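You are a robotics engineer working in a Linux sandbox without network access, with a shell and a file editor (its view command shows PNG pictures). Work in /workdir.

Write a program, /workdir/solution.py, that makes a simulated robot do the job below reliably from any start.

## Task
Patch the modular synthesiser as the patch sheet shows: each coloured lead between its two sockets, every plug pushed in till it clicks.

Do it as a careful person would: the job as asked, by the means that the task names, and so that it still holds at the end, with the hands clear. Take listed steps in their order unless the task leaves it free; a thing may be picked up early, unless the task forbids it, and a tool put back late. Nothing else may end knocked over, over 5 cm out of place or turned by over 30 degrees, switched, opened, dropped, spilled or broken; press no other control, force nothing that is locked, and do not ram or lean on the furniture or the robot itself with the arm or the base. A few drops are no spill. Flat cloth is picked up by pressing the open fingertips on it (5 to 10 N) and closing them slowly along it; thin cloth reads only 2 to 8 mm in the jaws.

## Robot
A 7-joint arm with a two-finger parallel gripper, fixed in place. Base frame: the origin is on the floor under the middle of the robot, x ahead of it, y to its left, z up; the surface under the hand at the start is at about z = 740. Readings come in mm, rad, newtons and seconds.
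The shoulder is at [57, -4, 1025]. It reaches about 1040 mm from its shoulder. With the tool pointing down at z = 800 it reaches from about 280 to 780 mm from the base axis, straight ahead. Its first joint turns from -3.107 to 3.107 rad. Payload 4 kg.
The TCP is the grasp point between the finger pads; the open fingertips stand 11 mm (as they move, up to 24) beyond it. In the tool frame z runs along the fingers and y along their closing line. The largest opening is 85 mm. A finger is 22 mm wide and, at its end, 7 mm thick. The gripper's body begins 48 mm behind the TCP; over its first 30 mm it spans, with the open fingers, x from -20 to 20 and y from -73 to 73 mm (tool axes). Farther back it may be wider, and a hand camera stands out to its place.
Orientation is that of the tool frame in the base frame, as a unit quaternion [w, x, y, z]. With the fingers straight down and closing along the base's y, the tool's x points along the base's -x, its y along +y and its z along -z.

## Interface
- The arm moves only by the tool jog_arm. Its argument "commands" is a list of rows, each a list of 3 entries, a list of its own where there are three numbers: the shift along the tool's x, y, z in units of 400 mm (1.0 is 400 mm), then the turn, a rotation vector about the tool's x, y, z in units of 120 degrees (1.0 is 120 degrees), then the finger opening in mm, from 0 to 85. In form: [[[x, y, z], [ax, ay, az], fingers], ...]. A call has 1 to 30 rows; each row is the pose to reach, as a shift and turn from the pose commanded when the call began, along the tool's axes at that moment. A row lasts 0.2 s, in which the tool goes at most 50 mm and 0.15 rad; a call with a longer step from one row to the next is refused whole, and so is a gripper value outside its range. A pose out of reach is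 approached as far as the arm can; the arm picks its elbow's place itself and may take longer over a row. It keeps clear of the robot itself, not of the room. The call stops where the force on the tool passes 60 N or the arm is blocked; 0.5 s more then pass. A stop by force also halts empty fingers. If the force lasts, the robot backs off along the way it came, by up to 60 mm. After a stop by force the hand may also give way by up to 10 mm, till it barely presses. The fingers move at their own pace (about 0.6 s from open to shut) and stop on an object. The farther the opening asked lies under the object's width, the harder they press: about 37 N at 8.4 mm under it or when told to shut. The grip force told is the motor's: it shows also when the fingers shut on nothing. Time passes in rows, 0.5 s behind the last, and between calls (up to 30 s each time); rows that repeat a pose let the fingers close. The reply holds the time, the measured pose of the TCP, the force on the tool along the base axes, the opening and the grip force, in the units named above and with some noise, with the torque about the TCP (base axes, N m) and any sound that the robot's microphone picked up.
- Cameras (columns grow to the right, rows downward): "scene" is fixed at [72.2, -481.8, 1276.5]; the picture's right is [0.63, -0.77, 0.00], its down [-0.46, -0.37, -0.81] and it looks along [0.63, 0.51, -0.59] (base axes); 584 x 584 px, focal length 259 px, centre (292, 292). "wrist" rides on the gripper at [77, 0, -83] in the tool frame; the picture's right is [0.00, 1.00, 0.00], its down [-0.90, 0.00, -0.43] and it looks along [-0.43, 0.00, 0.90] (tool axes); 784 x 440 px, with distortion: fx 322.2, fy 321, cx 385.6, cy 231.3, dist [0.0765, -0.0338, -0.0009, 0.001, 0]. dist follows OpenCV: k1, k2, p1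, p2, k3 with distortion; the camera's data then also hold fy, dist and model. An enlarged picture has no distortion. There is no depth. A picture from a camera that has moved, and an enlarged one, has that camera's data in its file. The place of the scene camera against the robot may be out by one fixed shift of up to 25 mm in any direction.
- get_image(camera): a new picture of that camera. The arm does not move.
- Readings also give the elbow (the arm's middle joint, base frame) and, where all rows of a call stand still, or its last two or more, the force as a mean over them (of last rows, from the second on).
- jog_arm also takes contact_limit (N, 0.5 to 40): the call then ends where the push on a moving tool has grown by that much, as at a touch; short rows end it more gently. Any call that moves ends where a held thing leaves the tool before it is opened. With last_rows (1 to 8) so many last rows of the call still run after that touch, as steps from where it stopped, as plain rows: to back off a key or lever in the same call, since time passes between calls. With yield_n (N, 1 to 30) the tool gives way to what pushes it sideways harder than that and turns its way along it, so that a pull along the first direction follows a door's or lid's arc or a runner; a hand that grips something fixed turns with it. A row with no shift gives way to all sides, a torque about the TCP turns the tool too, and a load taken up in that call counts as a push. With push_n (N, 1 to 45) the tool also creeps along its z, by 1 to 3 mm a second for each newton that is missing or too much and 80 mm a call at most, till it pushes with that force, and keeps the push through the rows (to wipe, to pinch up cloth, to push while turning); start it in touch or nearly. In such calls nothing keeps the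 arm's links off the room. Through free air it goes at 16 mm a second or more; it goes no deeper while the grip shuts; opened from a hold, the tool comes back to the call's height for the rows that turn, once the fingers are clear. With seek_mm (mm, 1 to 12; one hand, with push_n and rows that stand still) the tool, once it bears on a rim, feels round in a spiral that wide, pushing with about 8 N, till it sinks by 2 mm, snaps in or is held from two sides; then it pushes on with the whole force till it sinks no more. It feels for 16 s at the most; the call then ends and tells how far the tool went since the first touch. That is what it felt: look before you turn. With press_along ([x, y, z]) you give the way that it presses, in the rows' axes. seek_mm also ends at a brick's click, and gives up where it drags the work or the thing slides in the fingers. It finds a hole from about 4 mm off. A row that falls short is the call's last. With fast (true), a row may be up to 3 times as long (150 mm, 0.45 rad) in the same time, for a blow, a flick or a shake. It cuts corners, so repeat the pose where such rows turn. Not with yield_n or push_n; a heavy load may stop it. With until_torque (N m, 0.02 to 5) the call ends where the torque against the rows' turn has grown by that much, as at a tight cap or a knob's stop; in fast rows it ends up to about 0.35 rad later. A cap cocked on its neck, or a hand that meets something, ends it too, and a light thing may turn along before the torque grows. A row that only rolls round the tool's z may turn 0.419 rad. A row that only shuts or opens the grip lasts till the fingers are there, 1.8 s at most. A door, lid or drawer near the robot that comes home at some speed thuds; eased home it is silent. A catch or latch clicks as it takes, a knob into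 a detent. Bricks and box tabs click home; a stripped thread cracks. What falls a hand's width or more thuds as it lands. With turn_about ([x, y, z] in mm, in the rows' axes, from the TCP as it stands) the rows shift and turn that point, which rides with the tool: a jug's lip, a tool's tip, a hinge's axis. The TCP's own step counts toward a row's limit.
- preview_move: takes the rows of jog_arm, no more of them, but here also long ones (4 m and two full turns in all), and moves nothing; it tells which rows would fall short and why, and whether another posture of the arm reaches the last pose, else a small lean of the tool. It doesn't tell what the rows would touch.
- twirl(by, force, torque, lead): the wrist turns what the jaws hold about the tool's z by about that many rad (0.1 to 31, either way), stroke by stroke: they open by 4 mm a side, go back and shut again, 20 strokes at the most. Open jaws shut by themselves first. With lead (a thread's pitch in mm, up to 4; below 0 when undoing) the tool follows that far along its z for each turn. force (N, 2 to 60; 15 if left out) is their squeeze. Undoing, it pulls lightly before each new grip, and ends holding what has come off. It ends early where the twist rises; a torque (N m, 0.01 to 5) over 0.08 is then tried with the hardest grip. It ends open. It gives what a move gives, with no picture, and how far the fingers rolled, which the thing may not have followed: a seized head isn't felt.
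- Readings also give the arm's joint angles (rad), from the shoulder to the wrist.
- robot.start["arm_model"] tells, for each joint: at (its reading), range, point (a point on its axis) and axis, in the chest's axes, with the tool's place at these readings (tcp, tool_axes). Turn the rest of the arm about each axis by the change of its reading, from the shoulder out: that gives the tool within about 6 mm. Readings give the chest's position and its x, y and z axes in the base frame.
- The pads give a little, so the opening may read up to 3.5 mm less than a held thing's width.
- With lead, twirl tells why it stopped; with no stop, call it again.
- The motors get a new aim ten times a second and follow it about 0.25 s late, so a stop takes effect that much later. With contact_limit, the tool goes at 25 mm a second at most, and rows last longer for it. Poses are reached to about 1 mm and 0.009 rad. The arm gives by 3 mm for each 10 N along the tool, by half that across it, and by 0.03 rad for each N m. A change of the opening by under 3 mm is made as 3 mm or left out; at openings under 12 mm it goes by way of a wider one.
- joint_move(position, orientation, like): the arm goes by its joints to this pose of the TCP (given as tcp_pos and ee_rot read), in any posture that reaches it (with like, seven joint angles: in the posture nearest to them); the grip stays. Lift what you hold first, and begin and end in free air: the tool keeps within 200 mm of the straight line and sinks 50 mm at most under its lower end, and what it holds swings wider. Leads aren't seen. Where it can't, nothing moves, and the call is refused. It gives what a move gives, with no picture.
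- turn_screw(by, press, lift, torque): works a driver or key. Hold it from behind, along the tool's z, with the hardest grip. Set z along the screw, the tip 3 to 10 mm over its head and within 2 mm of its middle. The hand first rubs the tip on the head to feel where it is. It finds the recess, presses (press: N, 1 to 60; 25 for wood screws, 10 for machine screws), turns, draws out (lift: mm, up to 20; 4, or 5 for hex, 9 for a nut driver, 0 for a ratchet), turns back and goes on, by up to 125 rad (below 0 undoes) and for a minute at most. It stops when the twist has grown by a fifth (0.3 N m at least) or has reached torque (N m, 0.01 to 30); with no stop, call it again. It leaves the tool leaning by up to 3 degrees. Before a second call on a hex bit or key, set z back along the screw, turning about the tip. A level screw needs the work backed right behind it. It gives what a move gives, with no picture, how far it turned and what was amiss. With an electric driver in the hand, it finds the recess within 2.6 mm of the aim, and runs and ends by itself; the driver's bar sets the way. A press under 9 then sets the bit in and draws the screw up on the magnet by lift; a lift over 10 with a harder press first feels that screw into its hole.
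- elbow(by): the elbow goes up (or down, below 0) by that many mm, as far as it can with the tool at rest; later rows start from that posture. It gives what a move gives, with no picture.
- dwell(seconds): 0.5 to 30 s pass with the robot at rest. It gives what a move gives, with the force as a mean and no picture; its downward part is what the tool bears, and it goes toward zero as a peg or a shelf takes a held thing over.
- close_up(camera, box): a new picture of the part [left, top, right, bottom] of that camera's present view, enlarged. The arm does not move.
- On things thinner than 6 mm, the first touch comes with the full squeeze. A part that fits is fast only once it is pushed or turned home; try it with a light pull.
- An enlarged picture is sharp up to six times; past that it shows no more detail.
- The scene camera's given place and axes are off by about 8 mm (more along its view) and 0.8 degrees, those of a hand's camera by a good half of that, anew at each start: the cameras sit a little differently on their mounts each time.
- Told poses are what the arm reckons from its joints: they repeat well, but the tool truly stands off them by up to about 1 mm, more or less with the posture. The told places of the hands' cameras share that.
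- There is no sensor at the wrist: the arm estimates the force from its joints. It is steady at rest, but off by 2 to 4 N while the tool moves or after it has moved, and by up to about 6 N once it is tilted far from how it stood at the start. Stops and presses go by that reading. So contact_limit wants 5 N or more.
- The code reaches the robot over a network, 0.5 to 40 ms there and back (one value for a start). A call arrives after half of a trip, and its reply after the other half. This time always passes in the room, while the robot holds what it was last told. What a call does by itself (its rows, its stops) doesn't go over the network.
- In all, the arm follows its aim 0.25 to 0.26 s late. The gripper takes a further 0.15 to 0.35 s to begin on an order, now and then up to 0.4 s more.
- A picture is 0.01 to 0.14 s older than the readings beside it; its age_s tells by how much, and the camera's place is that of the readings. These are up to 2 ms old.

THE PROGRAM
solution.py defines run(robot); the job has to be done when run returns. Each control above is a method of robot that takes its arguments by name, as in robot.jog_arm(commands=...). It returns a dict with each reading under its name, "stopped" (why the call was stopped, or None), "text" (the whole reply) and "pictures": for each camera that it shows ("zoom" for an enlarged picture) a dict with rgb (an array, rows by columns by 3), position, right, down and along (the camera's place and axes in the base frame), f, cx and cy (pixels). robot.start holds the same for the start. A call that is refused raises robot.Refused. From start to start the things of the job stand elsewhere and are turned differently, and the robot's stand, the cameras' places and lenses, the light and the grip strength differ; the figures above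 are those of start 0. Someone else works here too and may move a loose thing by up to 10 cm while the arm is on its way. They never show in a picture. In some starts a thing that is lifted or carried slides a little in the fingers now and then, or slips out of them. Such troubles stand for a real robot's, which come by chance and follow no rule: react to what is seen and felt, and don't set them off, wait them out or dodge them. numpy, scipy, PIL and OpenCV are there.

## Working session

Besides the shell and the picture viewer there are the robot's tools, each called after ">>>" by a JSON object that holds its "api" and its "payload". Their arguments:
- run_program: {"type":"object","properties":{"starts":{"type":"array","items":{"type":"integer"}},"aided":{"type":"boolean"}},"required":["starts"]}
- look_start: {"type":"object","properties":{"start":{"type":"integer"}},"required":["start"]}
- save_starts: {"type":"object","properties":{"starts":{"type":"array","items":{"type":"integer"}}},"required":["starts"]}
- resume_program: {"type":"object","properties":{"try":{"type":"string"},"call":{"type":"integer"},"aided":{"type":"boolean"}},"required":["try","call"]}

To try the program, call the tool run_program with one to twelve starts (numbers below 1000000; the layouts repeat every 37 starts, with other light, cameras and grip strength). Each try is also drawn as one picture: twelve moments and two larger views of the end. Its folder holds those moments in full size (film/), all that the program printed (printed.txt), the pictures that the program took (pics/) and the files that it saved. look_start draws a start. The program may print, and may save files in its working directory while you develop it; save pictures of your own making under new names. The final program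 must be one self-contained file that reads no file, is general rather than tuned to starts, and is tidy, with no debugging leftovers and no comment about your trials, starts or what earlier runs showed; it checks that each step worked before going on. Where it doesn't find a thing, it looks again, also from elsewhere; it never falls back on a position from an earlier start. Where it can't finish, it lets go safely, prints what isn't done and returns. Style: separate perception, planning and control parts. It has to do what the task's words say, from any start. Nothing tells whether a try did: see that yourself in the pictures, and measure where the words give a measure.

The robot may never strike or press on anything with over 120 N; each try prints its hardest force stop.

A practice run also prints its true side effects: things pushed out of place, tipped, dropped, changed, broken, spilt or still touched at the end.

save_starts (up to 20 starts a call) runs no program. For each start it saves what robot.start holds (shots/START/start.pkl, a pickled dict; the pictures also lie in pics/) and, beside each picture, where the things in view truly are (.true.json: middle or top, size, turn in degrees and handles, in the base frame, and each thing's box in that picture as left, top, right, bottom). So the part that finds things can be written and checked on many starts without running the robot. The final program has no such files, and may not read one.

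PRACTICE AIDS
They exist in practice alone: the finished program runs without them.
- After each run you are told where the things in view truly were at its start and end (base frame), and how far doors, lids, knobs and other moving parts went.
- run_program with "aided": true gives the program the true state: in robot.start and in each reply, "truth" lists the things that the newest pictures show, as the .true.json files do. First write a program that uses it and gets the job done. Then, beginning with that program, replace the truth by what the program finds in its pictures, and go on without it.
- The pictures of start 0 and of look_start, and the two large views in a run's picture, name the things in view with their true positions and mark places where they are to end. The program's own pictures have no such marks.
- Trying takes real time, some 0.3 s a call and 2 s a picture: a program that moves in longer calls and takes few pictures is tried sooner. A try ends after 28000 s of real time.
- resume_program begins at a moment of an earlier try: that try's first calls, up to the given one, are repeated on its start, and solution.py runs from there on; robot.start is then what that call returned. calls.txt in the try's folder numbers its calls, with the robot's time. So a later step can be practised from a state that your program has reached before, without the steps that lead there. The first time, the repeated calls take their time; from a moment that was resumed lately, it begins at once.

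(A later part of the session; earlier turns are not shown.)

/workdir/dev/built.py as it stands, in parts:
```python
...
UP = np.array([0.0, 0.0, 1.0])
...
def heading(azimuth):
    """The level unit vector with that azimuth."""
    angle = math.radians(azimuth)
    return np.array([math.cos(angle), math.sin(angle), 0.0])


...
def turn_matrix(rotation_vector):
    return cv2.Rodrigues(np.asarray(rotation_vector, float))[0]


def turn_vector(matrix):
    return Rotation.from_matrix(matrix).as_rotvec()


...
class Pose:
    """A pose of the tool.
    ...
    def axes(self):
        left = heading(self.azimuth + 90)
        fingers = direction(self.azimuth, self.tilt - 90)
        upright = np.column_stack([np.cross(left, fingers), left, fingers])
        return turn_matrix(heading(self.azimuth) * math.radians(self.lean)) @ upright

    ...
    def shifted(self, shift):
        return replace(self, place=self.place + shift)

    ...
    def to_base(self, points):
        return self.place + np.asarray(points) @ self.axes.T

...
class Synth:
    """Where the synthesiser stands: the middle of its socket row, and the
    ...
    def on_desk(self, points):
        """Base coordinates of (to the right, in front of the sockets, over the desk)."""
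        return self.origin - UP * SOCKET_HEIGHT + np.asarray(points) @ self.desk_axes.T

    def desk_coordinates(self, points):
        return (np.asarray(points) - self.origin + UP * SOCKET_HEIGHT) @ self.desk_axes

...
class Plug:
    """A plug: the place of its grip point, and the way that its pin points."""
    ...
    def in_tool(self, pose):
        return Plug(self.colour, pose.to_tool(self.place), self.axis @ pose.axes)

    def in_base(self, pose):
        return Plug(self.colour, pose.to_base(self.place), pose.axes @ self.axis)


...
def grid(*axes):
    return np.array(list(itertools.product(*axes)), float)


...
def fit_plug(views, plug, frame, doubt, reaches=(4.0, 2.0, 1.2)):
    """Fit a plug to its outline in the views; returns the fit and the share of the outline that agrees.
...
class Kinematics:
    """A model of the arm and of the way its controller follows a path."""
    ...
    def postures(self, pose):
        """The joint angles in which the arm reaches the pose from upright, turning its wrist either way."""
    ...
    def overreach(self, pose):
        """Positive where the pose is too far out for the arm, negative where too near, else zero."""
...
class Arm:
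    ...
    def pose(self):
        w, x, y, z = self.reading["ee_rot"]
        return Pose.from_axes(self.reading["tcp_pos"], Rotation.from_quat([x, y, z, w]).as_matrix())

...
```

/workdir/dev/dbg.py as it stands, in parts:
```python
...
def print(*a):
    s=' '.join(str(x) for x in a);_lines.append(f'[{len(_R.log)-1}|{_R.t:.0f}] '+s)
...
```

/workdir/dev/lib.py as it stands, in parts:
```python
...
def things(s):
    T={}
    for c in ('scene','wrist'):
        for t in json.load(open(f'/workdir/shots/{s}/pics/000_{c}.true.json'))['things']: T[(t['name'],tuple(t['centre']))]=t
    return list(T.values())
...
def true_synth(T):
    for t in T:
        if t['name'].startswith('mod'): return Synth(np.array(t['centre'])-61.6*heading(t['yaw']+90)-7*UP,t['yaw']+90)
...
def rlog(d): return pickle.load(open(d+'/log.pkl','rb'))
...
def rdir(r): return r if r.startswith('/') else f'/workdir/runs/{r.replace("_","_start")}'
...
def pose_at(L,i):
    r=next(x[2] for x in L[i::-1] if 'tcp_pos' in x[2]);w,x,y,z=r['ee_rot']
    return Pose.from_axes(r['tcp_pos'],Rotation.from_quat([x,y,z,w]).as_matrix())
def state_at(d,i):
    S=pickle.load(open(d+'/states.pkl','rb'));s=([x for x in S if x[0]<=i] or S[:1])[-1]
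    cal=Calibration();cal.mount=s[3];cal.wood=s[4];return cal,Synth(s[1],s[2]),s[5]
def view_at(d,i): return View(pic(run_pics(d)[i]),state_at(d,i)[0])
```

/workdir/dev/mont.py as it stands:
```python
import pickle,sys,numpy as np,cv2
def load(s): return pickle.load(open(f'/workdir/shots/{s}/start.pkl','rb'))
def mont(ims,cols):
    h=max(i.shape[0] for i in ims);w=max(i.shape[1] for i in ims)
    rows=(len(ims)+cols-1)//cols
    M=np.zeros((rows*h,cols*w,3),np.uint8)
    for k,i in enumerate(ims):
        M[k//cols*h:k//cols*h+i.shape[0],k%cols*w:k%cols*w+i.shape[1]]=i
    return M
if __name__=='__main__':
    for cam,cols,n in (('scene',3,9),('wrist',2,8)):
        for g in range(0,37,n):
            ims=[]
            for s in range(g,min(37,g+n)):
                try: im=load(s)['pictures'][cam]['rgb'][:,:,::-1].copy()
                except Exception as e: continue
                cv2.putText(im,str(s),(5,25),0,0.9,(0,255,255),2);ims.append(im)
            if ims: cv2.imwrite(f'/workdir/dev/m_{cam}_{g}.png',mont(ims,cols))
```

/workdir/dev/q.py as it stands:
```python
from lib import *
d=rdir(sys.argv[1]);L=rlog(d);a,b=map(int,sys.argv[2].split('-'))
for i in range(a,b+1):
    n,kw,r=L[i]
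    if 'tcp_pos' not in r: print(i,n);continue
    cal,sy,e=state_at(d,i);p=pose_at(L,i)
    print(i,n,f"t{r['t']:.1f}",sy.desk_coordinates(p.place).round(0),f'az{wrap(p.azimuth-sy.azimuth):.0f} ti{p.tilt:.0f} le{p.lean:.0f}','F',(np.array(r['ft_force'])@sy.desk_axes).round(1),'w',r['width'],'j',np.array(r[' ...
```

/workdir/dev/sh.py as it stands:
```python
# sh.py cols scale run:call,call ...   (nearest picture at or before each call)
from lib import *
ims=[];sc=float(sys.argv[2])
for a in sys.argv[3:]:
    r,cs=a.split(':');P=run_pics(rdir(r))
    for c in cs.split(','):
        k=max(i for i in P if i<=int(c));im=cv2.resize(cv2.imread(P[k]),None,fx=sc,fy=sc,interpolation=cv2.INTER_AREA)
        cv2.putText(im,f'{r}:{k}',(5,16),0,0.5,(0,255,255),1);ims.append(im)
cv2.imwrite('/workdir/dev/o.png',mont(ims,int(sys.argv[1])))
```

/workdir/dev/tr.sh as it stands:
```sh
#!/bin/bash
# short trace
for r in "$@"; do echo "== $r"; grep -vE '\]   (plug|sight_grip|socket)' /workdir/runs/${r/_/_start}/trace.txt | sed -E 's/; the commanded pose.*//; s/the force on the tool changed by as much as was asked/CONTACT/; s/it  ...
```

```bash
cd /workdir/dev; sed -i 's/arm.jog(\[at(9,0,0.5).*say(.moved.)/arm.jog([at(12,0,0),at(21,0,2),at(23,0,3),at(23,4,3),at(23,16,3.5),at(23,31,4),at(23,40,4),at(20,40,4),at(13,40,2),at(5,40,1),at(0,40,1)]);say("moved")/' exp_lift.py; grep -c 'at(23,31' exp_lift.py; cat src/*.py exp_lift.py > ../solution.py; ./tr.sh 009_1 | sed -n '1,200p' | cut -c1-170
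```

```text
1
== 009_1
[19|34] survey {0} r(220,106,148) r(181,81,148) y(-425,112,150) y(-464,90,150) b(-20,132,-116) b(-1,91,-116) g(-231,111,-164) g(-188,97,-163) p(477,-63,166) p(432,-74,166
[19|34] make blue@[-1 91 7.] az-116 tilt18.0 f0 -> 4 park[125 50.] turn116
[40|92]   push_home 5.7
[46|101] survey {1} r(182,81,148) r(220,106,147) y(-424,112,148) b(76,62,-46) g(-187,98,-163) g(-231,111,-163) p(433,-74,165)
[46|101] make blue@[76 62 7.] az-46 tilt18.0 f0 -> 6 parkNone turn46
[64|141]   push_home 3.8
[74|159] survey {2} r(220,106,148) r(182,81,148) y(-424,112,145) y(-464,91,150) g(-231,111,-164) g(-187,98,-163) p(432,-74,166) p(477,-63,166)
[74|159] make yellow@[-424 112 7.] az145 tilt18.0 f0 -> 2 park[148 50.] turn215
[96|236]   push_home 0.4
[102|245] survey {3} r(182,81,148) r(220,105,148) y(1,76,-49) g(-187,98,-163) g(-231,111,-163) p(433,-74,165)
[102|245] make yellow@[ 1 76 7.] az-49 tilt18.0 f0 -> 8 parkNone turn49
[119|291]  ~ went: [4.3, 5.3, -3.8]
[121|308]  ~ went: [0.2, 0.0, -0.7]
[122|308]   push_home 11.4
[124|312] Setback: the arm fell short of a pose
[132|326] survey {4} r(220,106,148) r(181,81,147) g(-231,111,-163) g(-187,98,-162) p(477,-63,166) p(432,-74,166)
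[132|326] press_again 8
[138|355]  ~ went: [0.5, 0.2, -0.6]
[140|372]  ~ went: [0.1, 0.7, -0.2]
[141|372]   push_home 9.8
[143|375] Setback: the arm fell short of a pose
[151|390] survey {4} r(220,105,148) r(182,81,149) g(-231,111,-164) g(-187,98,-162) p(477,-63,166) p(432,-74,165)
[151|390] press_again 8
[157|419]  ~ went: [0.4, 0.1, -0.8]
[160|431]   push_home -1.1
[170|450] survey {4} r(220,106,148) r(182,81,148) g(-231,111,-163) g(-187,98,-162) p(477,-63,166) p(432,-74,166)
[170|450] make green@[-187 98 7.] az-162 tilt14.0 f0 -> 10 park[376 50.] turn162
[187|507] Setback: the green plug is not held properly
[191|526]  ~ CONTACT
[191|526] The plug could not be laid back: CONTACT
[201|554] survey {4} r(220,106,148) r(181,81,148) g(-233,120,140) g(-179,126,-161) p(432,-73,166) p(477,-62,166)
[201|554] make green@[-179 126 7.] az-161 tilt18.0 f0 -> 10 park[376 50.] turn161
[207|570] Setback: the green plug does not lie as it was seen
[215|593] survey {4} r(220,105,148) r(181,80,148) g(-233,121,140) g(-179,126,-160) p(477,-63,166) p(432,-74,165)
[215|593] make green@[-233 121 7.] az140 tilt18.0 f0 -> 10 park[-124 50.] turn220
[237|658]   push_home 0.4
[243|668] survey {5} r(181,81,148) r(220,106,148) g(19,59,77) p(433,-73,165)
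[243|668] make green@[19 59 7.] az77 tilt18.0 f0 -> 7 parkNone turn-77
[247|686] Setback: the green plug does not lie as it was seen
[251|704] survey {5} r(181,81,148) r(220,106,147) g(19,59,76) p(433,-74,165)
[251|704] make green@[19 59 7.] az76 tilt18.0 f0 -> 7 parkNone turn-76
[255|723] Setback: the green plug does not lie as it was seen
[259|741] survey {5} r(181,81,148) r(220,106,147) g(18,59,77) p(433,-74,165)
[259|741] make green@[18 59 7.] az77 tilt18.0 f0 -> 7 parkNone turn-77
[263|760] Setback: the green plug does not lie as it was seen
[267|778] survey {5} r(181,81,148) r(220,106,147) g(19,59,75) p(433,-74,165)
[267|778] make red@[220 106 7.] az147 tilt18.0 f0 -> 5 park[-304 90.] turn213
[284|833] Setback: the red plug is not held properly
[287|850] The plug could not be laid back: the arm fell short of a pose
[289|855] The hand could not be drawn back: the arm fell short of a pose
[293|868] survey {5} r(253,88,-50) g(15,63,87) p(434,-84,166)
[293|868] Stopped, as round limit of the test Not done: red in socket 1, red in socket 5, green in socket 7, purple in socket 9, purple in socket 11.
```

>>> {"api": "run_program", "payload": {"starts": [13], "aided": true}}

```text
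start 13: the program ran to its end; ended at 73 s after 26 calls; force stops 0; side effects: none; picture: runs/013_start13/film.png
truly, at the start (base frame, mm): red synthesiser lead middle [473.0, -317.0, 743.0]; red synthesiser plug middle [353.0, -306.0, 747.0], turned -84.0 degrees; red synthesiser plug middle [358.0, -352.0, 747.0], turned -84.0 degrees; yellow synthesiser lead middle [530.0, 324.0, 743.0]; yellow synthesiser plug middle [414.0, 394.0, 747.0], turned -112.0 degrees; yellow synthesiser plug middle [397.0, 352.0, 747.0], turned -112.0 degrees; blue synthesiser lead middle [356.0, -56.0, 743.0]; blue synthesiser plug middle [287.0, -155.0, 747.0], turned -24.0 degrees; blue synthesiser plug middle [329.0, -173.0, 747.0], turned -24.0 degrees; green synthesiser lead middle [455.0, 157.0, 743.0]; green synthesiser plug middle [347.0, 210.0, 747.0], turned -105.0 degrees; green synthesiser plug middle [335.0, 165.0, 747.0], turned -105.0 degrees; purple synthesiser lead middle [517.0, -472.0, 743.0]; purple synthesiser plug middle [398.0, -454.0, 747.0], turned -88.0 degrees; purple synthesiser plug middle [399.0, -500.0, 747.0], turned -88.0 degrees; modular synthesiser middle [529.0, -55.0, 804.0], turned -99.0 degrees
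truly, at the end (base frame, mm): red synthesiser lead middle [473.0, -317.0, 743.0]; red synthesiser plug middle [353.0, -306.0, 747.0], turned -84.0 degrees; red synthesiser plug middle [358.0, -352.0, 747.0], turned -84.0 degrees; yellow synthesiser lead middle [530.0, 324.0, 743.0]; yellow synthesiser plug middle [414.0, 394.0, 747.0], turned -112.0 degrees; yellow synthesiser plug middle [397.0, 352.0, 747.0], turned -112.0 degrees; blue synthesiser lead middle [356.0, -56.0, 743.0]; blue synthesiser plug middle [287.0, -155.0, 747.0], turned -24.0 degrees; blue synthesiser plug middle [329.0, -173.0, 747.0], turned -24.0 degrees; green synthesiser lead middle [455.0, 157.0, 743.0]; green synthesiser plug middle [347.0, 210.0, 748.0], turned -105.0 degrees; green synthesiser plug middle [335.0, 166.0, 747.0], turned -105.0 degrees; purple synthesiser lead middle [517.0, -472.0, 743.0]; purple synthesiser plug middle [398.0, -454.0, 747.0], turned -88.0 degrees; purple synthesiser plug middle [399.0, -500.0, 747.0], turned -88.0 degrees
A look failed: joint_move was refused: it found no way there; nothing moved
over [-223.   -65.5  161.6] F [ 0.9  1.2 -1.2] w 24.4  []
touch [-223.3  -65.   148.5] F [ 0.1  1.7 -0.8] w 24.4 stopped in row 11: the force on the tool changed b []
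shut [-223.1  -64.9  149. ] F [-0.3  0.7  0.3] w 14.0  []
moved [-222.2 -105.3  153.3] F [ 1.5  0.9 -7.5] w 14.0  []
open [-222.2 -105.4  153.8] F [ 1.3 -0.1 -0.9] w 23.7  []
[ -6.3 -20.6  58.9] -5.2944102177333345 [-195.3  -40.1    1.9]
```

```bash
cd /workdir/dev; rm -f o.png; python sh.py 3 0.62 009_1:102,115,117,120,132,187,207,247,284; python q.py 009_1 116-124 | cut -c1-150
```

```text
116 jog_arm t271.7 [ 53.  52. 114.] az0 ti-12 le-0 F [-0.2  0.9  1.5] w 14.8 j [ 0.7   0.8  -0.35  1.37  0.22  1.22  2.82] {'contact_limit': 14.0} 2 
117 close_up
118 jog_arm t273.3 [ 54.  36. 103.] az0 ti-13 le0 F [0.7 2.  1.4] w 14.8 j [ 0.71  0.86 -0.35  1.29  0.22  1.26  2.82] {'contact_limit': 14.0} 2 
119 jog_arm t291.4 [53. 18. 93.] az2 ti-14 le-2 F [-2.4  6.1  5.9] w 14.8 j [ 0.74  0.92 -0.35  1.19  0.27  1.32  2.82] {'push_n': 30.0, 'seek_mm': 4}
120 close_up
121 jog_arm t308.2 [53. 18. 92.] az3 ti-13 le-3 F [-10.4   0.9  12.7] w 14.5 j [ 0.73  0.92 -0.38  1.21  0.31  1.31  2.81] {'push_n': 45.0, 'seek_mm':
122 close_up
123 jog_arm t310.0 [53. 18. 92.] az3 ti-13 le-3 F [ 0.4 -0.2  1.9] w 24.4 j [ 0.73  0.92 -0.38  1.21  0.31  1.31  2.8 ] {} 2 
124 jog_arm t311.5 [ 61.  15. 120.] az3 ti-13 le-4 F [-0.1 -0.4  0.6] w 24.4 j [ 0.73  0.89 -0.38  1.17  0.31  1.38  2.81] {} 5 
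```

View /workdir/dev/o.png

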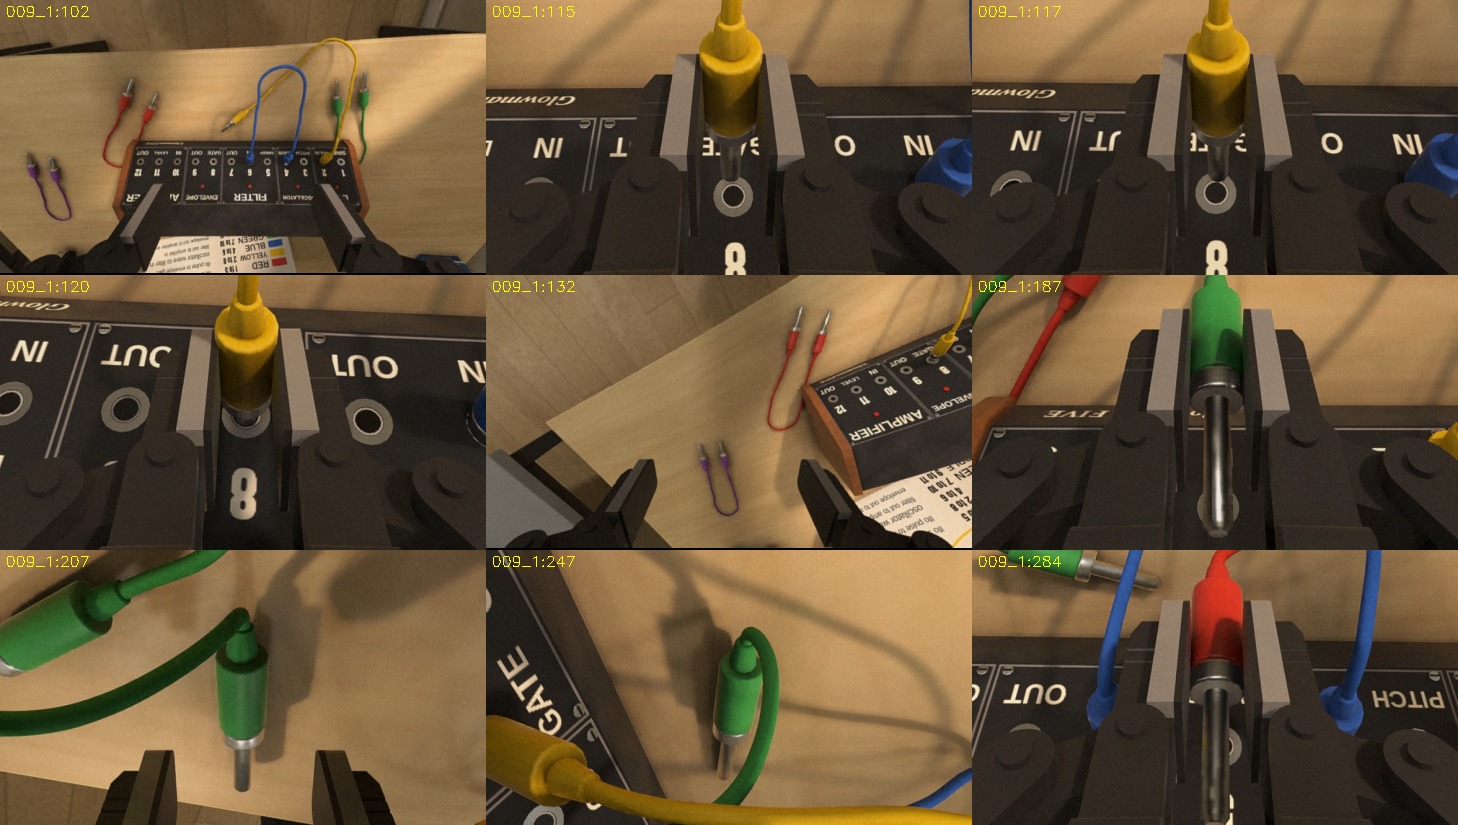

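```bash
cd /workdir/dev; python - <<'E'
from lib import *
import re
L=rlog(rdir('009_1'));print(np.array(L[0][2]['arm_model']['range']).T)
for r in ('009_1','009_13','009_2','009_24'):
    d=rdir(r);L=rlog(d)
    for l in open(d+'/trace.txt'):
        if 'fell short' in l:
            i=int(re.match(r'\[(\d+)',l).group(1));n,kw,x=L[i];cal,sy,e=state_at(d,i)
            p0=pose_at(L,i-1);row=kw['commands'][-1];tgt=p0.to_base(np.array(row[0])*400);p=pose_at(L,i)
            ta=p0.axes@turn_matrix(np.array(row[1])*math.radians(120))
            print(r,i,np.array(x['joint angles']),'err',(p.place-tgt).round(0),round(math.degrees(np.linalg.norm(turn_vector(ta.T@p.axes))),1),np.round(x['ft_force']),[t[:110] for t in x['text'].splitlines() if 'short' in t or 'limit' in t])
d=rdir('009_1');L=rlog(d)
for i,c in ((187,'green'),(284,'red')):
    v=view_at(d,i);pose=pose_at(L,i);res=[]
    for th,fx,fz in grid((-45,-30,-15,0),(-6,0,6),(8,14,20)):
        g=Plug(c,np.array([fx,0,fz]),np.array([-math.cos(math.radians(th)),0,math.sin(math.radians(th))]))
        p,a=fit_plug([v],g.in_base(pose),pose.axes,(6,1.5,4,10,1));p=p.in_tool(pose);res.append((a,p.place,math.degrees(math.atan2(p.axis[2],-p.axis[0]))))
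    print(i,sorted(res,key=lambda r:-r[0])[:3])
E
python q.py 009_1 180-186 | cut -c1-140;  python q.py 009_1 277-283 | cut -c1-140; grep -E '^\[(18[0-7]|27[6-9]|28[0-4])' ../runs/009_start1/trace.txt
```

```text
[[-3.05 -2.2  -3.05  0.03 -3.05 -2.04 -3.05]
 [ 3.05  2.2   3.05  2.53  3.05  2.04  3.05]]
009_1 124 [ 0.73  0.89 -0.38  1.17  0.31  1.38  2.81] err [ 6. -7. -7.] 1.1 [0. 0. 1.] []
009_1 143 [ 0.78  0.92 -0.25  1.07  0.19  1.48  2.9 ] err [ 9. -6. -2.] 1.2 [-1. -2.  0.] []
009_1 287 [ 0.46  0.83 -0.04  1.52 -0.08  1.08 -0.27] err [ 5.  4. 11.] 0.3 [ 0.  3. 26.] []
009_1 289 [ 0.46  0.79 -0.04  1.51 -0.07  1.13 -0.27] err [ -4.  -4. -16.] 1.0 [ 0. -2.  0.] []
009_13 152 [-0.76  0.33 -0.67  1.9   0.29  0.87  2.94] err [-5.  5. -7.] 1.4 [ -6.   8. -13.] []
009_13 265 [-0.56  0.73 -0.57  1.58  0.34  1.24  2.88] err [7. 5. 2.] 1.3 [ 0. -3. -0.] []
009_13 308 [ 0.36  0.67 -0.08  1.87 -0.2   0.86 -0.54] err [-6.  1. -3.] 0.4 [-1. -1. -1.] []
009_24 190 [-0.23  1.14 -1.33  2.15  1.38  0.84  2.96] err [ 1. -0. -7.] 0.5 [ 1.  1. -1.] []
187 [(0.5357142857142857, array([ 1.48,  0.49, 22.01]), 28.340842649046003), (0.4642857142857143, array([-2.71,  0.4 , 15.65]), -45.01934299447068), (0.4642857142857143, array([-1.27,  0.33, 20.14]), -27.486811314601677)]
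284 [(0.6071428571428571, array([-1.39,  0.46, 20.95]), -63.0410326267409), (0.5, array([-3.61,  0.45, 24.14]), -61.12375486004936), (0.4642857142857143, array([ 6.2 ,  1.35, 11.38]), -84.18598596002118)]
180 jog_arm t473.3 [-188.   94.   51.] az-164 ti14 le0 F [-1.1 -4.6 -3.1] w 14.8 j [ 1.32  0.98 -0.03  1.15 -0.04  1.24 -0.3 ] {'contact_lim
181 close_up
182 jog_arm t490.9 [-238.   15.  454.] az0 ti26 le19 F [-0.5 -0.7  1.3] w 14.5 j [ 1.04  0.48 -0.67  0.98  0.44  1.23  2.2 ] {'contact_limit
183 jog_arm t495.2 [ 80.  -1. 453.] az0 ti26 le3 F [-1.4 -0.2  0.3] w 14.5 j [ 0.35  0.27 -0.7   1.24  0.25  1.24  2.85] {} 19 
184 jog_arm t499.4 [376. -24. 454.] az-0 ti27 le-12 F [-2.1 -1.3  2.2] w 14.5 j [-0.28  0.7  -1.52  1.05  1.02  1.48  3.06] {} 18 
185 jog_arm t504.5 [127.  56. 173.] az-0 ti-25 le0 F [-0.3  1.8  1.5] w 14.5 j [ 0.34  1.12 -1.19  1.06  0.76  1.86  2.57] {} 23 
186 jog_arm t507.4 [126.  57. 119.] az-0 ti-25 le-0 F [0.4 0.5 2.1] w 14.5 j [ 0.33  1.19 -1.17  1.12  0.81  1.78  2.54] {'contact_limit': 1
277 jog_arm t800.4 [222. 104.  52.] az147 ti18 le0 F [-0.8  0.4  0.7] w 14.8 j [ 0.46  0.82 -0.03  1.54 -0.08  1.07 -0.27] {'contact_limit':
278 close_up
279 jog_arm t811.1 [211.  57. 289.] az-125 ti3 le-3 F [ 1.8 -0.1 -3.1] w 14.8 j [ 0.4   0.52 -0.35  1.26  0.19  1.48  0.96] {'contact_limit'
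280 jog_arm t819.0 [194. -14. 454.] az-0 ti23 le-2 F [-1.8  0.9  1. ] w 14.5 j [ 0.12  0.39 -0.87  1.1   0.39  1.37  3.  ] {'contact_limit':
281 jog_arm t825.1 [-304.   16.  450.] az0 ti25 le20 F [1.  0.5 2. ] w 14.5 j [ 1.15  0.62 -0.78  0.81  0.61  1.31  2.1 ] {} 28 
282 jog_arm t830.1 [-54.  60. 174.] az-0 ti-12 le0 F [0.3 1.3 2.9] w 14.5 j [ 0.71  0.87 -0.79  1.21  0.46  1.46  2.44] {} 22 
283 jog_arm t833.0 [-54.  60. 118.] az0 ti-13 le0 F [0.2 0.1 3.1] w 14.5 j [ 0.71  0.94 -0.77  1.27  0.49  1.34  2.42] {'contact_limit': 14.
[181|473]   sight_grip [ 3.9  0.2 18.1] th9.8
[187|507] Setback: the green plug is not held properly
[278|800]   sight_grip [ 5.3  0.2 14.7] th22.6
[284|833] Setback: the red plug is not held properly
```

```bash
cd /workdir/dev; python - <<'E'
from lib import *
L=rlog(rdir('009_1'))
for i in (118,119,121,123,124,125):
    print(i,L[i][0],np.round(np.array(L[i][1]['commands'][-1][0])*400,1),np.round(np.array(L[i][1]['commands'][-1][1])*120,1));print('   ',L[i][2]['text'].replace('\n',' | ')[:520])
E
```

```text
118 jog_arm [-18.2  -0.2   6.2] [-0.2  1.2  0.5]
    t: 273.3 | tcp_pos: [370.6, 398.3, 844.2] | ee_rot: [-0.109, -0.36, 0.926, -0.042] | ft_force: [-1.0, -1.9, 1.4] | moment: [0.1, -0.15, 0.09] | width: 14.8 | finger_force: 34.5 | joint angles: [0.709, 0.857, -0.346, 1.292, 0.218, 1.264, 2.822] | elbow: [304.0, 201.9, 1302.1] | joints allow a turn about the tool's z of: [6.283, -0.698] | chest position: [-0.1, -0.2, 1024.9] | chest axes: [[1.0, 0.0, 0.0], [0.0, 1.0, 0.0], [0.0, 0.0, 1.0]]
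119 jog_arm [0. 0. 0.] [0. 0. 0.]
    t: 291.4 | tcp_pos: [383.0, 411.3, 833.5] | ee_rot: [-0.106, -0.372, 0.92, -0.064] | ft_force: [-6.1, -2.3, 5.9] | mean force: [-4.67, -4.75, 5.95] | moment: [-0.31, 0.11, 0.06] | width: 14.8 | finger_force: 34.3 | joint angles: [0.737, 0.923, -0.354, 1.194, 0.272, 1.323, 2.815] | elbow: [311.0, 219.8, 1280.0] | joints allow a turn about the tool's z of: [6.283, -0.524] | the tool went since the first touch: [4.3, 5.3, -3.8] | chest position: [-0.3, -0.3, 1024.9] | chest axes: [[1.0, 0.0, 0.0002], [0.0, 1.0, 0.0001
121 jog_arm [0. 0. 0.] [0. 0. 0.]
    t: 308.2 | tcp_pos: [383.0, 411.0, 833.0] | ee_rot: [-0.097, -0.382, 0.916, -0.068] | ft_force: [-7.7, 7.1, 12.7] | mean force: [-5.92, -4.91, 5.59] | moment: [0.04, 0.26, -0.05] | width: 14.5 | finger_force: 34.9 | joint angles: [0.733, 0.918, -0.377, 1.211, 0.307, 1.307, 2.806] | elbow: [310.9, 218.1, 1281.8] | joints allow a turn about the tool's z of: [6.283, -0.524] | the tool went since the first touch: [0.2, 0.0, -0.7] | chest position: [-0.4, -0.2, 1024.9] | chest axes: [[1.0, 0.0, 0.0003], [0.0, 1.0, 0.0],
123 jog_arm [0. 0. 0.] [0. 0. 0.]
    t: 310.0 | tcp_pos: [382.9, 411.1, 833.0] | ee_rot: [-0.097, -0.381, 0.917, -0.068] | ft_force: [0.4, -0.2, 1.9] | mean force: [0.37, -0.13, 1.82] | moment: [-0.04, 0.05, -0.04] | width: 24.4 | finger_force: 0.0 | joint angles: [0.733, 0.918, -0.379, 1.211, 0.309, 1.309, 2.805] | elbow: [310.9, 218.1, 1281.8] | joints allow a turn about the tool's z of: [6.283, -0.524] | chest position: [-0.1, -0.2, 1024.9] | chest axes: [[1.0, 0.0, 0.0], [0.0, 1.0, 0.0], [0.0, 0.0, 1.0]]
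124 jog_arm [  4.   -0.9 -34.8] [0. 0. 0.]
    t: 311.5 | tcp_pos: [390.8, 407.6, 861.0] | ee_rot: [-0.095, -0.377, 0.918, -0.076] | ft_force: [0.2, 0.3, 0.6] | moment: [-0.15, 0.1, -0.02] | width: 24.4 | finger_force: 0.0 | joint angles: [0.73, 0.892, -0.379, 1.166, 0.309, 1.384, 2.808] | elbow: [306.9, 212.9, 1290.9] | joints allow a turn about the tool's z of: [6.283, -0.524] | chest position: [-0.1, -0.2, 1024.9] | chest axes: [[1.0, 0.0, 0.0], [0.0, 1.0, 0.0], [0.0, 0.0, 1.0]]
125 jog_arm [ 22.   -6.4 -92. ] [ -6.1 -34.1   0.4]
    t: 313.4 | tcp_pos: [390.6, 406.9, 955.2] | ee_rot: [0.157, -0.375, 0.91, 0.084] | ft_force: [-0.9, 1.3, -0.5] | moment: [-0.13, -0.17, -0.2] | width: 24.4 | finger_force: 0.1 | joint angles: [0.55, 0.415, -0.468, 1.765, 0.339, 0.663, 2.742] | elbow: [206.1, 81.8, 1411.2] | joints allow a turn about the tool's z of: [6.283, -1.047] | chest position: [-0.1, -0.2, 1024.9] | chest axes: [[1.0, 0.0, 0.0], [0.0, 1.0, 0.0], [0.0, 0.0, 1.0]]
```

```bash
cd /workdir/dev; ./tr.sh 009_2 009_24 | grep -v push_home | cut -c1-135; rm -f o.png; python sh.py 3 0.62 009_2:129,130,142,190,334 009_24:184,198,230,260
```

```text
== 009_2
[19|33] survey {0} r(306,70,-169) r(260,78,-170) y(-437,173,179) y(-379,132,162) b(-46,163,-118) b(-25,122,-119) g(-301,169,-159) g(-34
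[19|33] make blue@[-25 122 7.] az-119 tilt18.0 f0 -> 4 park[160 90.] turn119
[46|101] survey {1} r(261,79,-170) r(306,71,-170) y(-379,133,166) b(88,104,-60) g(-301,170,-159) g(-343,185,-163) p(434,0,-143) p(467,-
[46|101] make blue@[ 88 104 7.] az-60 tilt18.0 f0 -> 6 parkNone turn60
[74|161] survey {2} r(260,78,-170) r(305,70,-169) y(-436,174,179) y(-378,132,162) g(-301,170,-159) g(-343,185,-164) p(433,1,-138) p(466
[74|161] make purple@[433 1 7.] az-138 tilt18.0 f0 -> 11 park[-18 90.] turn-222
[110|268] survey {3} r(262,79,-172) r(305,71,-170) y(-379,133,164) y(-436,174,-180) g(-301,170,-160) g(-343,185,-165) p(-35,37,45)
[110|268] make red@[305 71 7.] az-170 tilt27.0 f0 -> 1 park[52 90.] turn170
[130|319] Setback: the panel is not where it was seen
[140|349] survey {3} r(164,127,-177) r(312,88,-152) y(-379,133,161) g(-301,170,-159) g(-343,185,-163) p(-10,96,84)
[140|349] make purple@[-10 96 7.] az84 tilt18.0 f0 -> 9 parkNone turn-84
[168|430] survey {4} r(309,89,-150) r(162,127,-173) y(-436,173,179) y(-379,132,166) g(-301,170,-160) g(-343,185,-165)
[168|430] make red@[162 127 7.] az-173 tilt18.0 f0 -> 5 park[-304 90.] turn173
[180|459]  ~ CONTACT
[180|459] Setback: CONTACT
[192|487] survey {4} r(157,131,-155) r(283,78,-141) y(-436,173,180) y(-379,132,165) g(-301,170,-160) g(-343,185,-164)
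[192|487] make red@[157 131 7.] az-155 tilt18.0 f0 -> 5 park[-304 90.] turn155
[204|516]  ~ CONTACT
[204|516] Setback: CONTACT
[216|542] survey {4} r(281,79,-141) r(156,131,-155) y(-436,173,180) y(-378,133,161) g(-301,170,-160) g(-343,185,-164)
[216|542] make yellow@[-378 133 7.] az161 tilt14.0 f0 -> 8 park[-256 90.] turn199
[244|621] survey {5} r(158,131,-158) r(283,79,-145) y(-96,105,73) g(-301,170,-159) g(-345,183,-159)
[244|621] make yellow@[-96 105 7.] az73 tilt27.0 f0 -> 2 parkNone turn287
[275|695] survey {6} r(281,79,-141) r(157,131,-154) g(-301,169,-159) g(-346,182,-160)
[275|695] make green@[-346 182 7.] az-160 tilt18.0 f0 -> 7 park[-232 130.] turn160
[302|767] survey {7} r(158,131,-158) r(283,79,-147) g(-173,128,72)
[302|767] make green@[-173 128 7.] az72 tilt18.0 f0 -> 10 parkNone turn-72
[330|831] survey {8} r(242,67,-146) r(143,96,-164)
[330|831] make red@[143 96 7.] az-164 tilt18.0 f0 -> 5 park[-304 90.] turn164
[334|844] Setback: the red plug does not lie as it was seen
[342|864] survey {8} r(242,67,-147) r(143,96,-164)
[342|864] make red@[242 67 7.] az-147 tilt0.0 f0 -> [211 107 7.] parkNone turn45
[364|918] survey {8} r(175,162,-159) r(139,105,-154)
[364|918] Stopped, as round limit of the test Not done: red in socket 1, red in socket 5.
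== 009_24
[19|51] survey {0} r(308,57,-171) r(263,64,-171) y(-436,46,149) y(-476,24,149) b(101,193,-72) b(87,149,-72) g(-315,-29,160) g(-358,-45,
[19|51] make red@[308 57 7.] az-171 tilt18.0 f0 -> 1 park[52 50.] turn171
[46|121] survey {1} r(-38,96,-60) y(-437,47,151) y(-477,24,150) b(101,193,-73) b(87,149,-73) g(-315,-29,163) g(-359,-44,164) p(426,60,1
[46|121] make red@[-38 96 7.] az-60 tilt18.0 f0 -> 5 parkNone turn60
[74|173] survey {2} y(-436,46,149) y(-476,24,150) b(101,193,-73) b(87,149,-73) g(-315,-29,160) g(-358,-45,160) p(425,60,147) p(464,85,1
[74|173] make purple@[464 85 7.] az148 tilt18.0 f0 -> 9 park[340 50.] turn-148
[99|246] A look failed: joint_move was refused: it found no way there; nothing moved
[102|257] survey {3} y(-477,22,149) y(-435,44,149) b(87,148,-73) b(100,190,-71) g(-315,-29,162) g(-359,-44,163) p(264,83,-56)
[102|257] make purple@[264 83 7.] az-56 tilt18.0 f0 -> 11 parkNone turn56
[130|313] survey {4} y(-436,46,149) y(-477,25,151) b(100,190,-72) b(87,148,-73) g(-314,-29,160) g(-358,-45,161)
[130|313] make blue@[ 87 148 7.] az-73 tilt14.0 f1 -> [181 115 7.] parkNone turn-45
[146|356] A look failed: joint_move was refused: it found no way there; nothing moved
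[153|377] survey {4} y(-436,46,150) y(-476,24,150) b(122,189,-130) b(179,112,-123) g(-315,-29,160) g(-358,-45,160)
[153|377] make blue@[122 189 7.] az-130 tilt18.0 f0 -> 6 park[-268 50.] turn130
[180|447] survey {5} y(-437,46,151) y(-477,22,148) b(-175,65,76) g(-315,-29,162) g(-359,-44,163)
[180|447] make blue@[-175 65 7.] az76 tilt18.0 f0 -> 4 parkNone turn-76
[190|465] Setback: the arm fell short of a pose
[192|468]  ~ CONTACT
[192|468] The plug could not be laid back: CONTACT
[198|480] survey {5} y(-437,46,149) y(-477,24,149) b(-176,59,73) g(-315,-29,163) g(-359,-44,164)
[198|480] make blue@[-176 59 7.] az73 tilt18.0 f0 -> 4 parkNone turn-73
[206|495]  ~ CONTACT
[207|498]  ~ the force on the tool passed its limit at 68 N (the readings are from after the stop)
[207|498] Setback: the fingers shut to 11.2 mm on the blue plug
[213|509] survey {5} y(-437,46,148) y(-477,24,150) b(-169,35,73) g(-359,-44,165) g(-315,-29,163)
[213|509] make green@[-315 -29 7.] az163 tilt18.0 f0 -> 10 park[341 90.] turn197
[242|595] survey {6} y(-437,47,150) y(-477,25,151) b(-168,36,72) g(276,115,-63)
[242|595] make green@[276 115 7.] az-63 tilt18.0 f0 -> 7 parkNone turn63
[266|645] survey {7} y(-476,22,147) y(-436,44,147) b(-169,36,72)
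[266|645] make yellow@[-476 22 7.] az147 tilt18.0 f0 -> 8 park[-256 90.] turn213
[294|727] survey {8} y(-180,114,64) b(-169,36,70)
[294|727] make yellow@[-180 114 7.] az64 tilt18.0 f0 -> 2 parkNone turn-64
[318|772] survey {9} b(-157,50,68)
[318|772] Setback: no loose plug can be taken
[320|774] survey {9} b(-157,50,68)
[320|774] Stopped, as round limit of the test Not done: blue in socket 4.
```

View /workdir/dev/o.png

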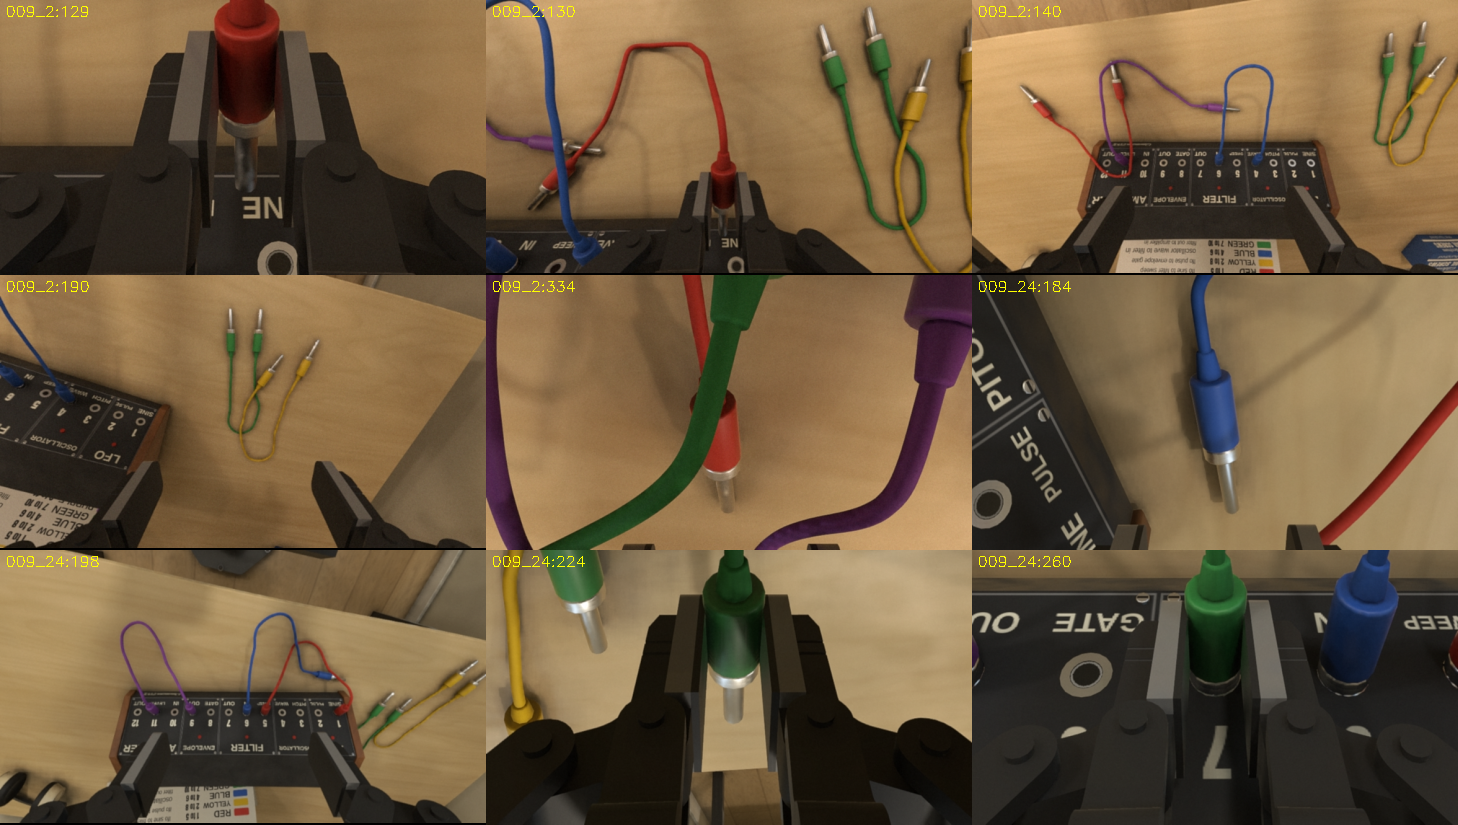

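```bash
cd /workdir/dev; python q.py 009_2 124-128 | cut -c1-150; grep -E '^\[(12[0-9]|130)' ../runs/009_start2/trace.txt; python - <<'E'
from lib import *
for r in ('009_2','009_1','009_13','009_24'):
    S=pickle.load(open(rdir(r)+'/states.pkl','rb'));s0=Synth(S[0][1],S[0][2])
    print(r,' '.join(f'{s[0]}:({s0.desk_coordinates(s[1])[0]:.0f},{s0.desk_coordinates(s[1])[1]:.0f},{s[2]-s0.azimuth:.1f})' for s in S))
print(open(rdir('009_2')+'/printed.txt').read()[-300:])
E
python q.py 009_24 187-193 | cut -c1-150;python q.py 009_24 203-209 | cut -c1-150
```

```text
124 jog_arm t314.2 [-197.   63.  172.] az-0 ti-6 le0 F [-0.1  0.4 -0.6] w 14.8 j [ 0.96  1.02 -0.76  0.82  0.56  1.55  2.32] {} 22 
125 jog_arm t316.9 [-198.   63.  124.] az-0 ti-6 le0 F [ 0.1  0.3 -0.1] w 14.8 j [ 0.94  1.06 -0.75  0.9   0.58  1.44  2.29] {'contact_limit': 14.0} 3
126 close_up
127 get_image
128 jog_arm t318.8 [-188.   67.  115.] az0 ti-23 le-0 F [-1.   1.8 -2.3] w 14.8 j [ 1.03  1.31 -0.76  0.36  0.49  1.89  2.49] {'contact_limit': 14.0} 
[121|288]   sight_grip [ 3.6  0.5 19.3] th29.2
[126|317]   sight_grip [ 3.3 -0.5 18.3] th12.5
[127|317]   socket [-0.  -0.2  0.3]
[129|319]   sight_grip [ 2.9  0.1 18.4] th11.0
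[130|319] Setback: the panel is not where it was seen
009_2 19:(0,0,0.0) 46:(-0,-0,-0.0) 74:(-0,-0,0.0) 110:(-0,-0,-0.0) 140:(0,-0,0.0) 168:(-0,-0,0.0) 192:(-0,-0,0.0) 216:(-0,-0,-0.0) 244:(-0,-0,0.0) 275:(-0,0,0.0) 302:(-0,-0,0.0) 330:(-0,-0,0.0) 342:(-0,-0,0.0) 364:(0,-0,-0.0)
009_1 19:(0,0,0.0) 46:(-0,0,0.0) 74:(-0,-0,-0.0) 102:(-0,0,-0.0) 132:(-0,-0,-0.0) 151:(-0,0,-0.1) 170:(-0,-0,-0.0) 201:(-0,0,0.1) 215:(-0,0,-0.0) 243:(-0,-0,0.1) 251:(-0,0,0.1) 259:(-0,-0,0.1) 267:(-0,-0,0.0) 293:(-2,3,-0.9)
009_13 20:(0,0,0.0) 47:(0,0,0.0) 75:(0,-0,0.1) 99:(0,-0,0.1) 131:(0,-0,0.1) 163:(0,0,-0.0) 192:(0,0,0.0) 208:(0,-0,0.0) 237:(-0,0,0.0) 254:(0,0,0.0) 273:(0,0,0.0) 292:(-0,0,0.0) 316:(0,0,0.1) 340:(0,0,0.0)
009_24 19:(0,0,0.0) 46:(0,-0,-0.0) 74:(0,-0,0.0) 102:(-0,-0,-0.0) 130:(0,0,-0.0) 153:(0,-0,0.0) 180:(-0,-0,-0.0) 198:(0,-0,-0.0) 213:(0,0,0.0) 242:(0,-0,-0.0) 266:(0,-0,0.0) 294:(-0,-0,0.0) 318:(0,-0,0.1) 320:(0,-0,0.1)
[364|918] Stopped, as round limit of the test. Not done: red in socket 1, red in socket 5. | setbacks 4 | real 1253

187 jog_arm t459.9 [-171.   66.   57.] az84 ti18 le0 F [-0.4 -0.1  2.2] w 24.4 j [-0.25  1.12 -1.35  2.16  1.35  0.84  2.96] {} 2 
188 jog_arm t461.8 [-172.   66.   29.] az85 ti18 le0 F [-2.1 -1.3  4.7] w 24.8 j [-0.23  1.18 -1.29  2.16  1.44  0.83  2.94] {'contact_limit': 8.0} 3 
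189 jog_arm t463.9 [-172.   67.   34.] az86 ti18 le0 F [ 0.9  1.4 17.4] w 14.4 j [-0.23  1.17 -1.3   2.16  1.42  0.83  2.96] {} 2 
190 jog_arm t465.4 [-172.   65.   45.] az85 ti18 le0 F [-0.4 -0.9 -1.3] w 3.2 j [-0.23  1.14 -1.33  2.15  1.38  0.84  2.96] {'contact_limit': 14.0} 2 
191 jog_arm t466.5 [-171.   66.   53.] az85 ti18 le-0 F [ 0.5 -1.3 -0.8] w 3.2 j [-0.24  1.13 -1.34  2.16  1.37  0.84  2.97] {} 3 
192 jog_arm t468.0 [-172.   66.   40.] az86 ti17 le0 F [-1.4 -1.7  1.1] w 3.2 j [-0.23  1.15 -1.31  2.15  1.39  0.83  2.97] {'contact_limit': 8.0} 2 s
193 jog_arm t469.4 [-172.   66.   41.] az86 ti17 le0 F [-1.  -1.8  0.5] w 24.4 j [-0.23  1.15 -1.31  2.15  1.39  0.83  2.97] {} 2 
203 jog_arm t491.3 [-172.   62.   57.] az76 ti18 le-0 F [-1.8 -0.3  0.9] w 36.4 j [-0.21  1.02 -1.25  2.18  1.38  0.73  2.78] {} 4 
204 close_up
205 jog_arm t492.5 [-172.   62.   57.] az76 ti18 le-0 F [-1.8 -0.1  0.8] w 23.7 j [-0.21  1.02 -1.25  2.18  1.38  0.73  2.78] {} 2 
206 jog_arm t494.7 [-174.   60.   30.] az76 ti18 le-0 F [-1.3  0.3  3.9] w 23.7 j [-0.18  1.06 -1.18  2.19  1.49  0.69  2.7 ] {'contact_limit': 8.0} 3
207 jog_arm t498.1 [-176.   63.   38.] az77 ti18 le-0 F [-0.5 -0.8  1.3] w 11.2 j [-0.18  1.05 -1.2   2.19  1.46  0.7   2.73] {} 2 stopped in row 1: t
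208 jog_arm t499.2 [-176.   63.   38.] az77 ti18 le-0 F [-0.8 -1.1  1.4] w 24.1 j [-0.18  1.05 -1.2   2.19  1.46  0.7   2.73] {} 2 
209 jog_arm t500.7 [-170.   64.   72.] az77 ti18 le-0 F [-0.9  1.2  0.5] w 24.1 j [-0.24  0.99 -1.29  2.18  1.31  0.74  2.84] {} 5 
```

```bash
cd /workdir/dev; python - <<'E'
import re,glob
for f in sorted(glob.glob('/workdir/runs/00[789]*/trace.txt')):
    out=[];cur=None
    for l in open(f):
        m=re.search(r'make (\w+)@.*-> (\S+) park(\S+)',l)
        if m: cur=[m.group(1)[0]+m.group(2)+('' if m.group(3)=='None' else '*')];out.append(cur)
        m=re.search(r'sight_grip \[ *(\S+) +\S+ +(\S+?) *\] th(\S+)',l)
        if m and cur and len(cur)<3: cur.append(f'{float(m.group(3)):.0f}')
        if 'Setback' in l and cur: cur.append('!');cur=None
        if 'press_again' in l: cur=None
    print(f.split('/')[-2],' | '.join(' '.join(c) for c in out))
E
```

```text
008_start13 b4* 9 ! | b4* 12 ! | b4* 23 ! | b4* 17 !
008_start2 b4* 14 ! | p9* 16 ! | r1* 24 ! | b4* !
009_start1 b4* 21 21 | b6 24 23 | y2* 18 19 | y8 24 23 ! | g10* 10 ! | g10* ! | g10* 20 19 | g7 ! | g7 ! | g7 ! | r5* 23 !
009_start13 b4* 18 21 | b6 19 20 | g7* 19 ! | y2* 20 19 | y8 15 18 | p11* 21 23 | p9 ! | p9 21 20 | g10 20 ! | g10 14 !
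009_start2 b4* 19 21 | b6 19 21 | p11* 19 22 | r1* 29 12 ! | p9 23 23 | r5* 19 ! | r5* 25 ! | y8* 15 16 | y2 45 31 | g7* 19 19 | g10 19 20 | r5* !
009_start24 r1* 19 18 | r5 21 20 | p9* 20 21 | p11 22 22 | b6* 20 22 | b4 ! | b4 ! | g10* 19 18 | g7 19 20 | y8* 20 19 | y2 19 19 !
```

```bash
cd /workdir/dev; python - <<'E'
from lib import *
S=pickle.load(open('synths.pkl','rb'));print(sorted(set(range(37))-set(S)))
def syn(s):
    return true_synth(things(s)) or (Synth(*S[s]) if s in S else None)
for s in range(37):
    sy=syn(s)
    if sy is None: continue
    st=pickle.load(open(f'/workdir/shots/{s}/start.pkl','rb'));K=Kinematics(st)
    if s in(3,13,14,15,18,19,27):
        side=1 if s in(14,18) else -1
        p=Pose(sy.on_desk((side*223,-65,151)),sy.azimuth,0)
        print(s,sy.desk_coordinates(K.shoulder).round(),round(np.linalg.norm((p.place-K.shoulder)[:2])),[K.overreach(q) for q in (p,p.shifted(UP*23+heading(sy.azimuth)*40))],len(K.postures(p)))
for s in (34,35,36):
    T=things(s);print(s,true_synth(T))
E
ls ../shots | tr '\n' ' '
```

```text
[14, 34, 36]
3 [-107.  613.  284.] 688 [0, 1] 2
13 [ 19. 410. 285.] 533 [0, 0] 2
14 [133. 477. 285.] 549 [0, 0] 2
15 [ 65. 501. 283.] 635 [0, 0] 1
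18 [ 10. 402. 285.] 513 [0, 0] 2
19 [ 39. 556. 287.] 674 [0, 1] 1
27 [-148.  521.  285.] 591 [0, 0] 2
34 None
35 Synth(origin=array([437.86,  -2.49, 797.  ]), azimuth=-7.0)
36 None
0 1 10 11 12 13 14 15 16 17 18 19 2 20 21 22 23 24 25 26 27 28 29 3 30 31 32 33 34 35 36 4 5 6 7 8 9 
```

```bash
cd /workdir/dev; cat src/20_panel.py | sed -n '1,141p' | grep -n "def \|\"\"\"" | head -40
```

```text
5:def spot_pattern(inner, outer, margin, softness):
6:    """A ring (or a dot, with no inner radius) on a dark ground, in pixels."""
13:def likeness(image, pattern):
14:    """The normalised correlation with a pattern, centred on each pixel."""
20:def redness(view):
25:def guess_synths(view, socket_z):
26:    """Likely places of the synthesiser, from the pattern of its lamps and rings."""
53:def match_marks(view, synth, reach):
54:    """Rings, lamps and screws near their expected places: (panel points, pixels)."""
81:def fit_synth(views, synth, reach, height_doubt=1.0, calibrate=False):
82:    """Fit the panel to its marks in the views; returns the fit and the marks that agree.
85:    """
93:    def errors(values):
108:def count_of(kind, marks):
112:def socket_offset(view, synth, number):
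113:    """How far that socket's ring shows from where it is thought to be, or None."""
121:def find_synth(view, known=None):
122:    """The synthesiser as one picture shows it, or None.
125:    """
129:    def guesses():
```

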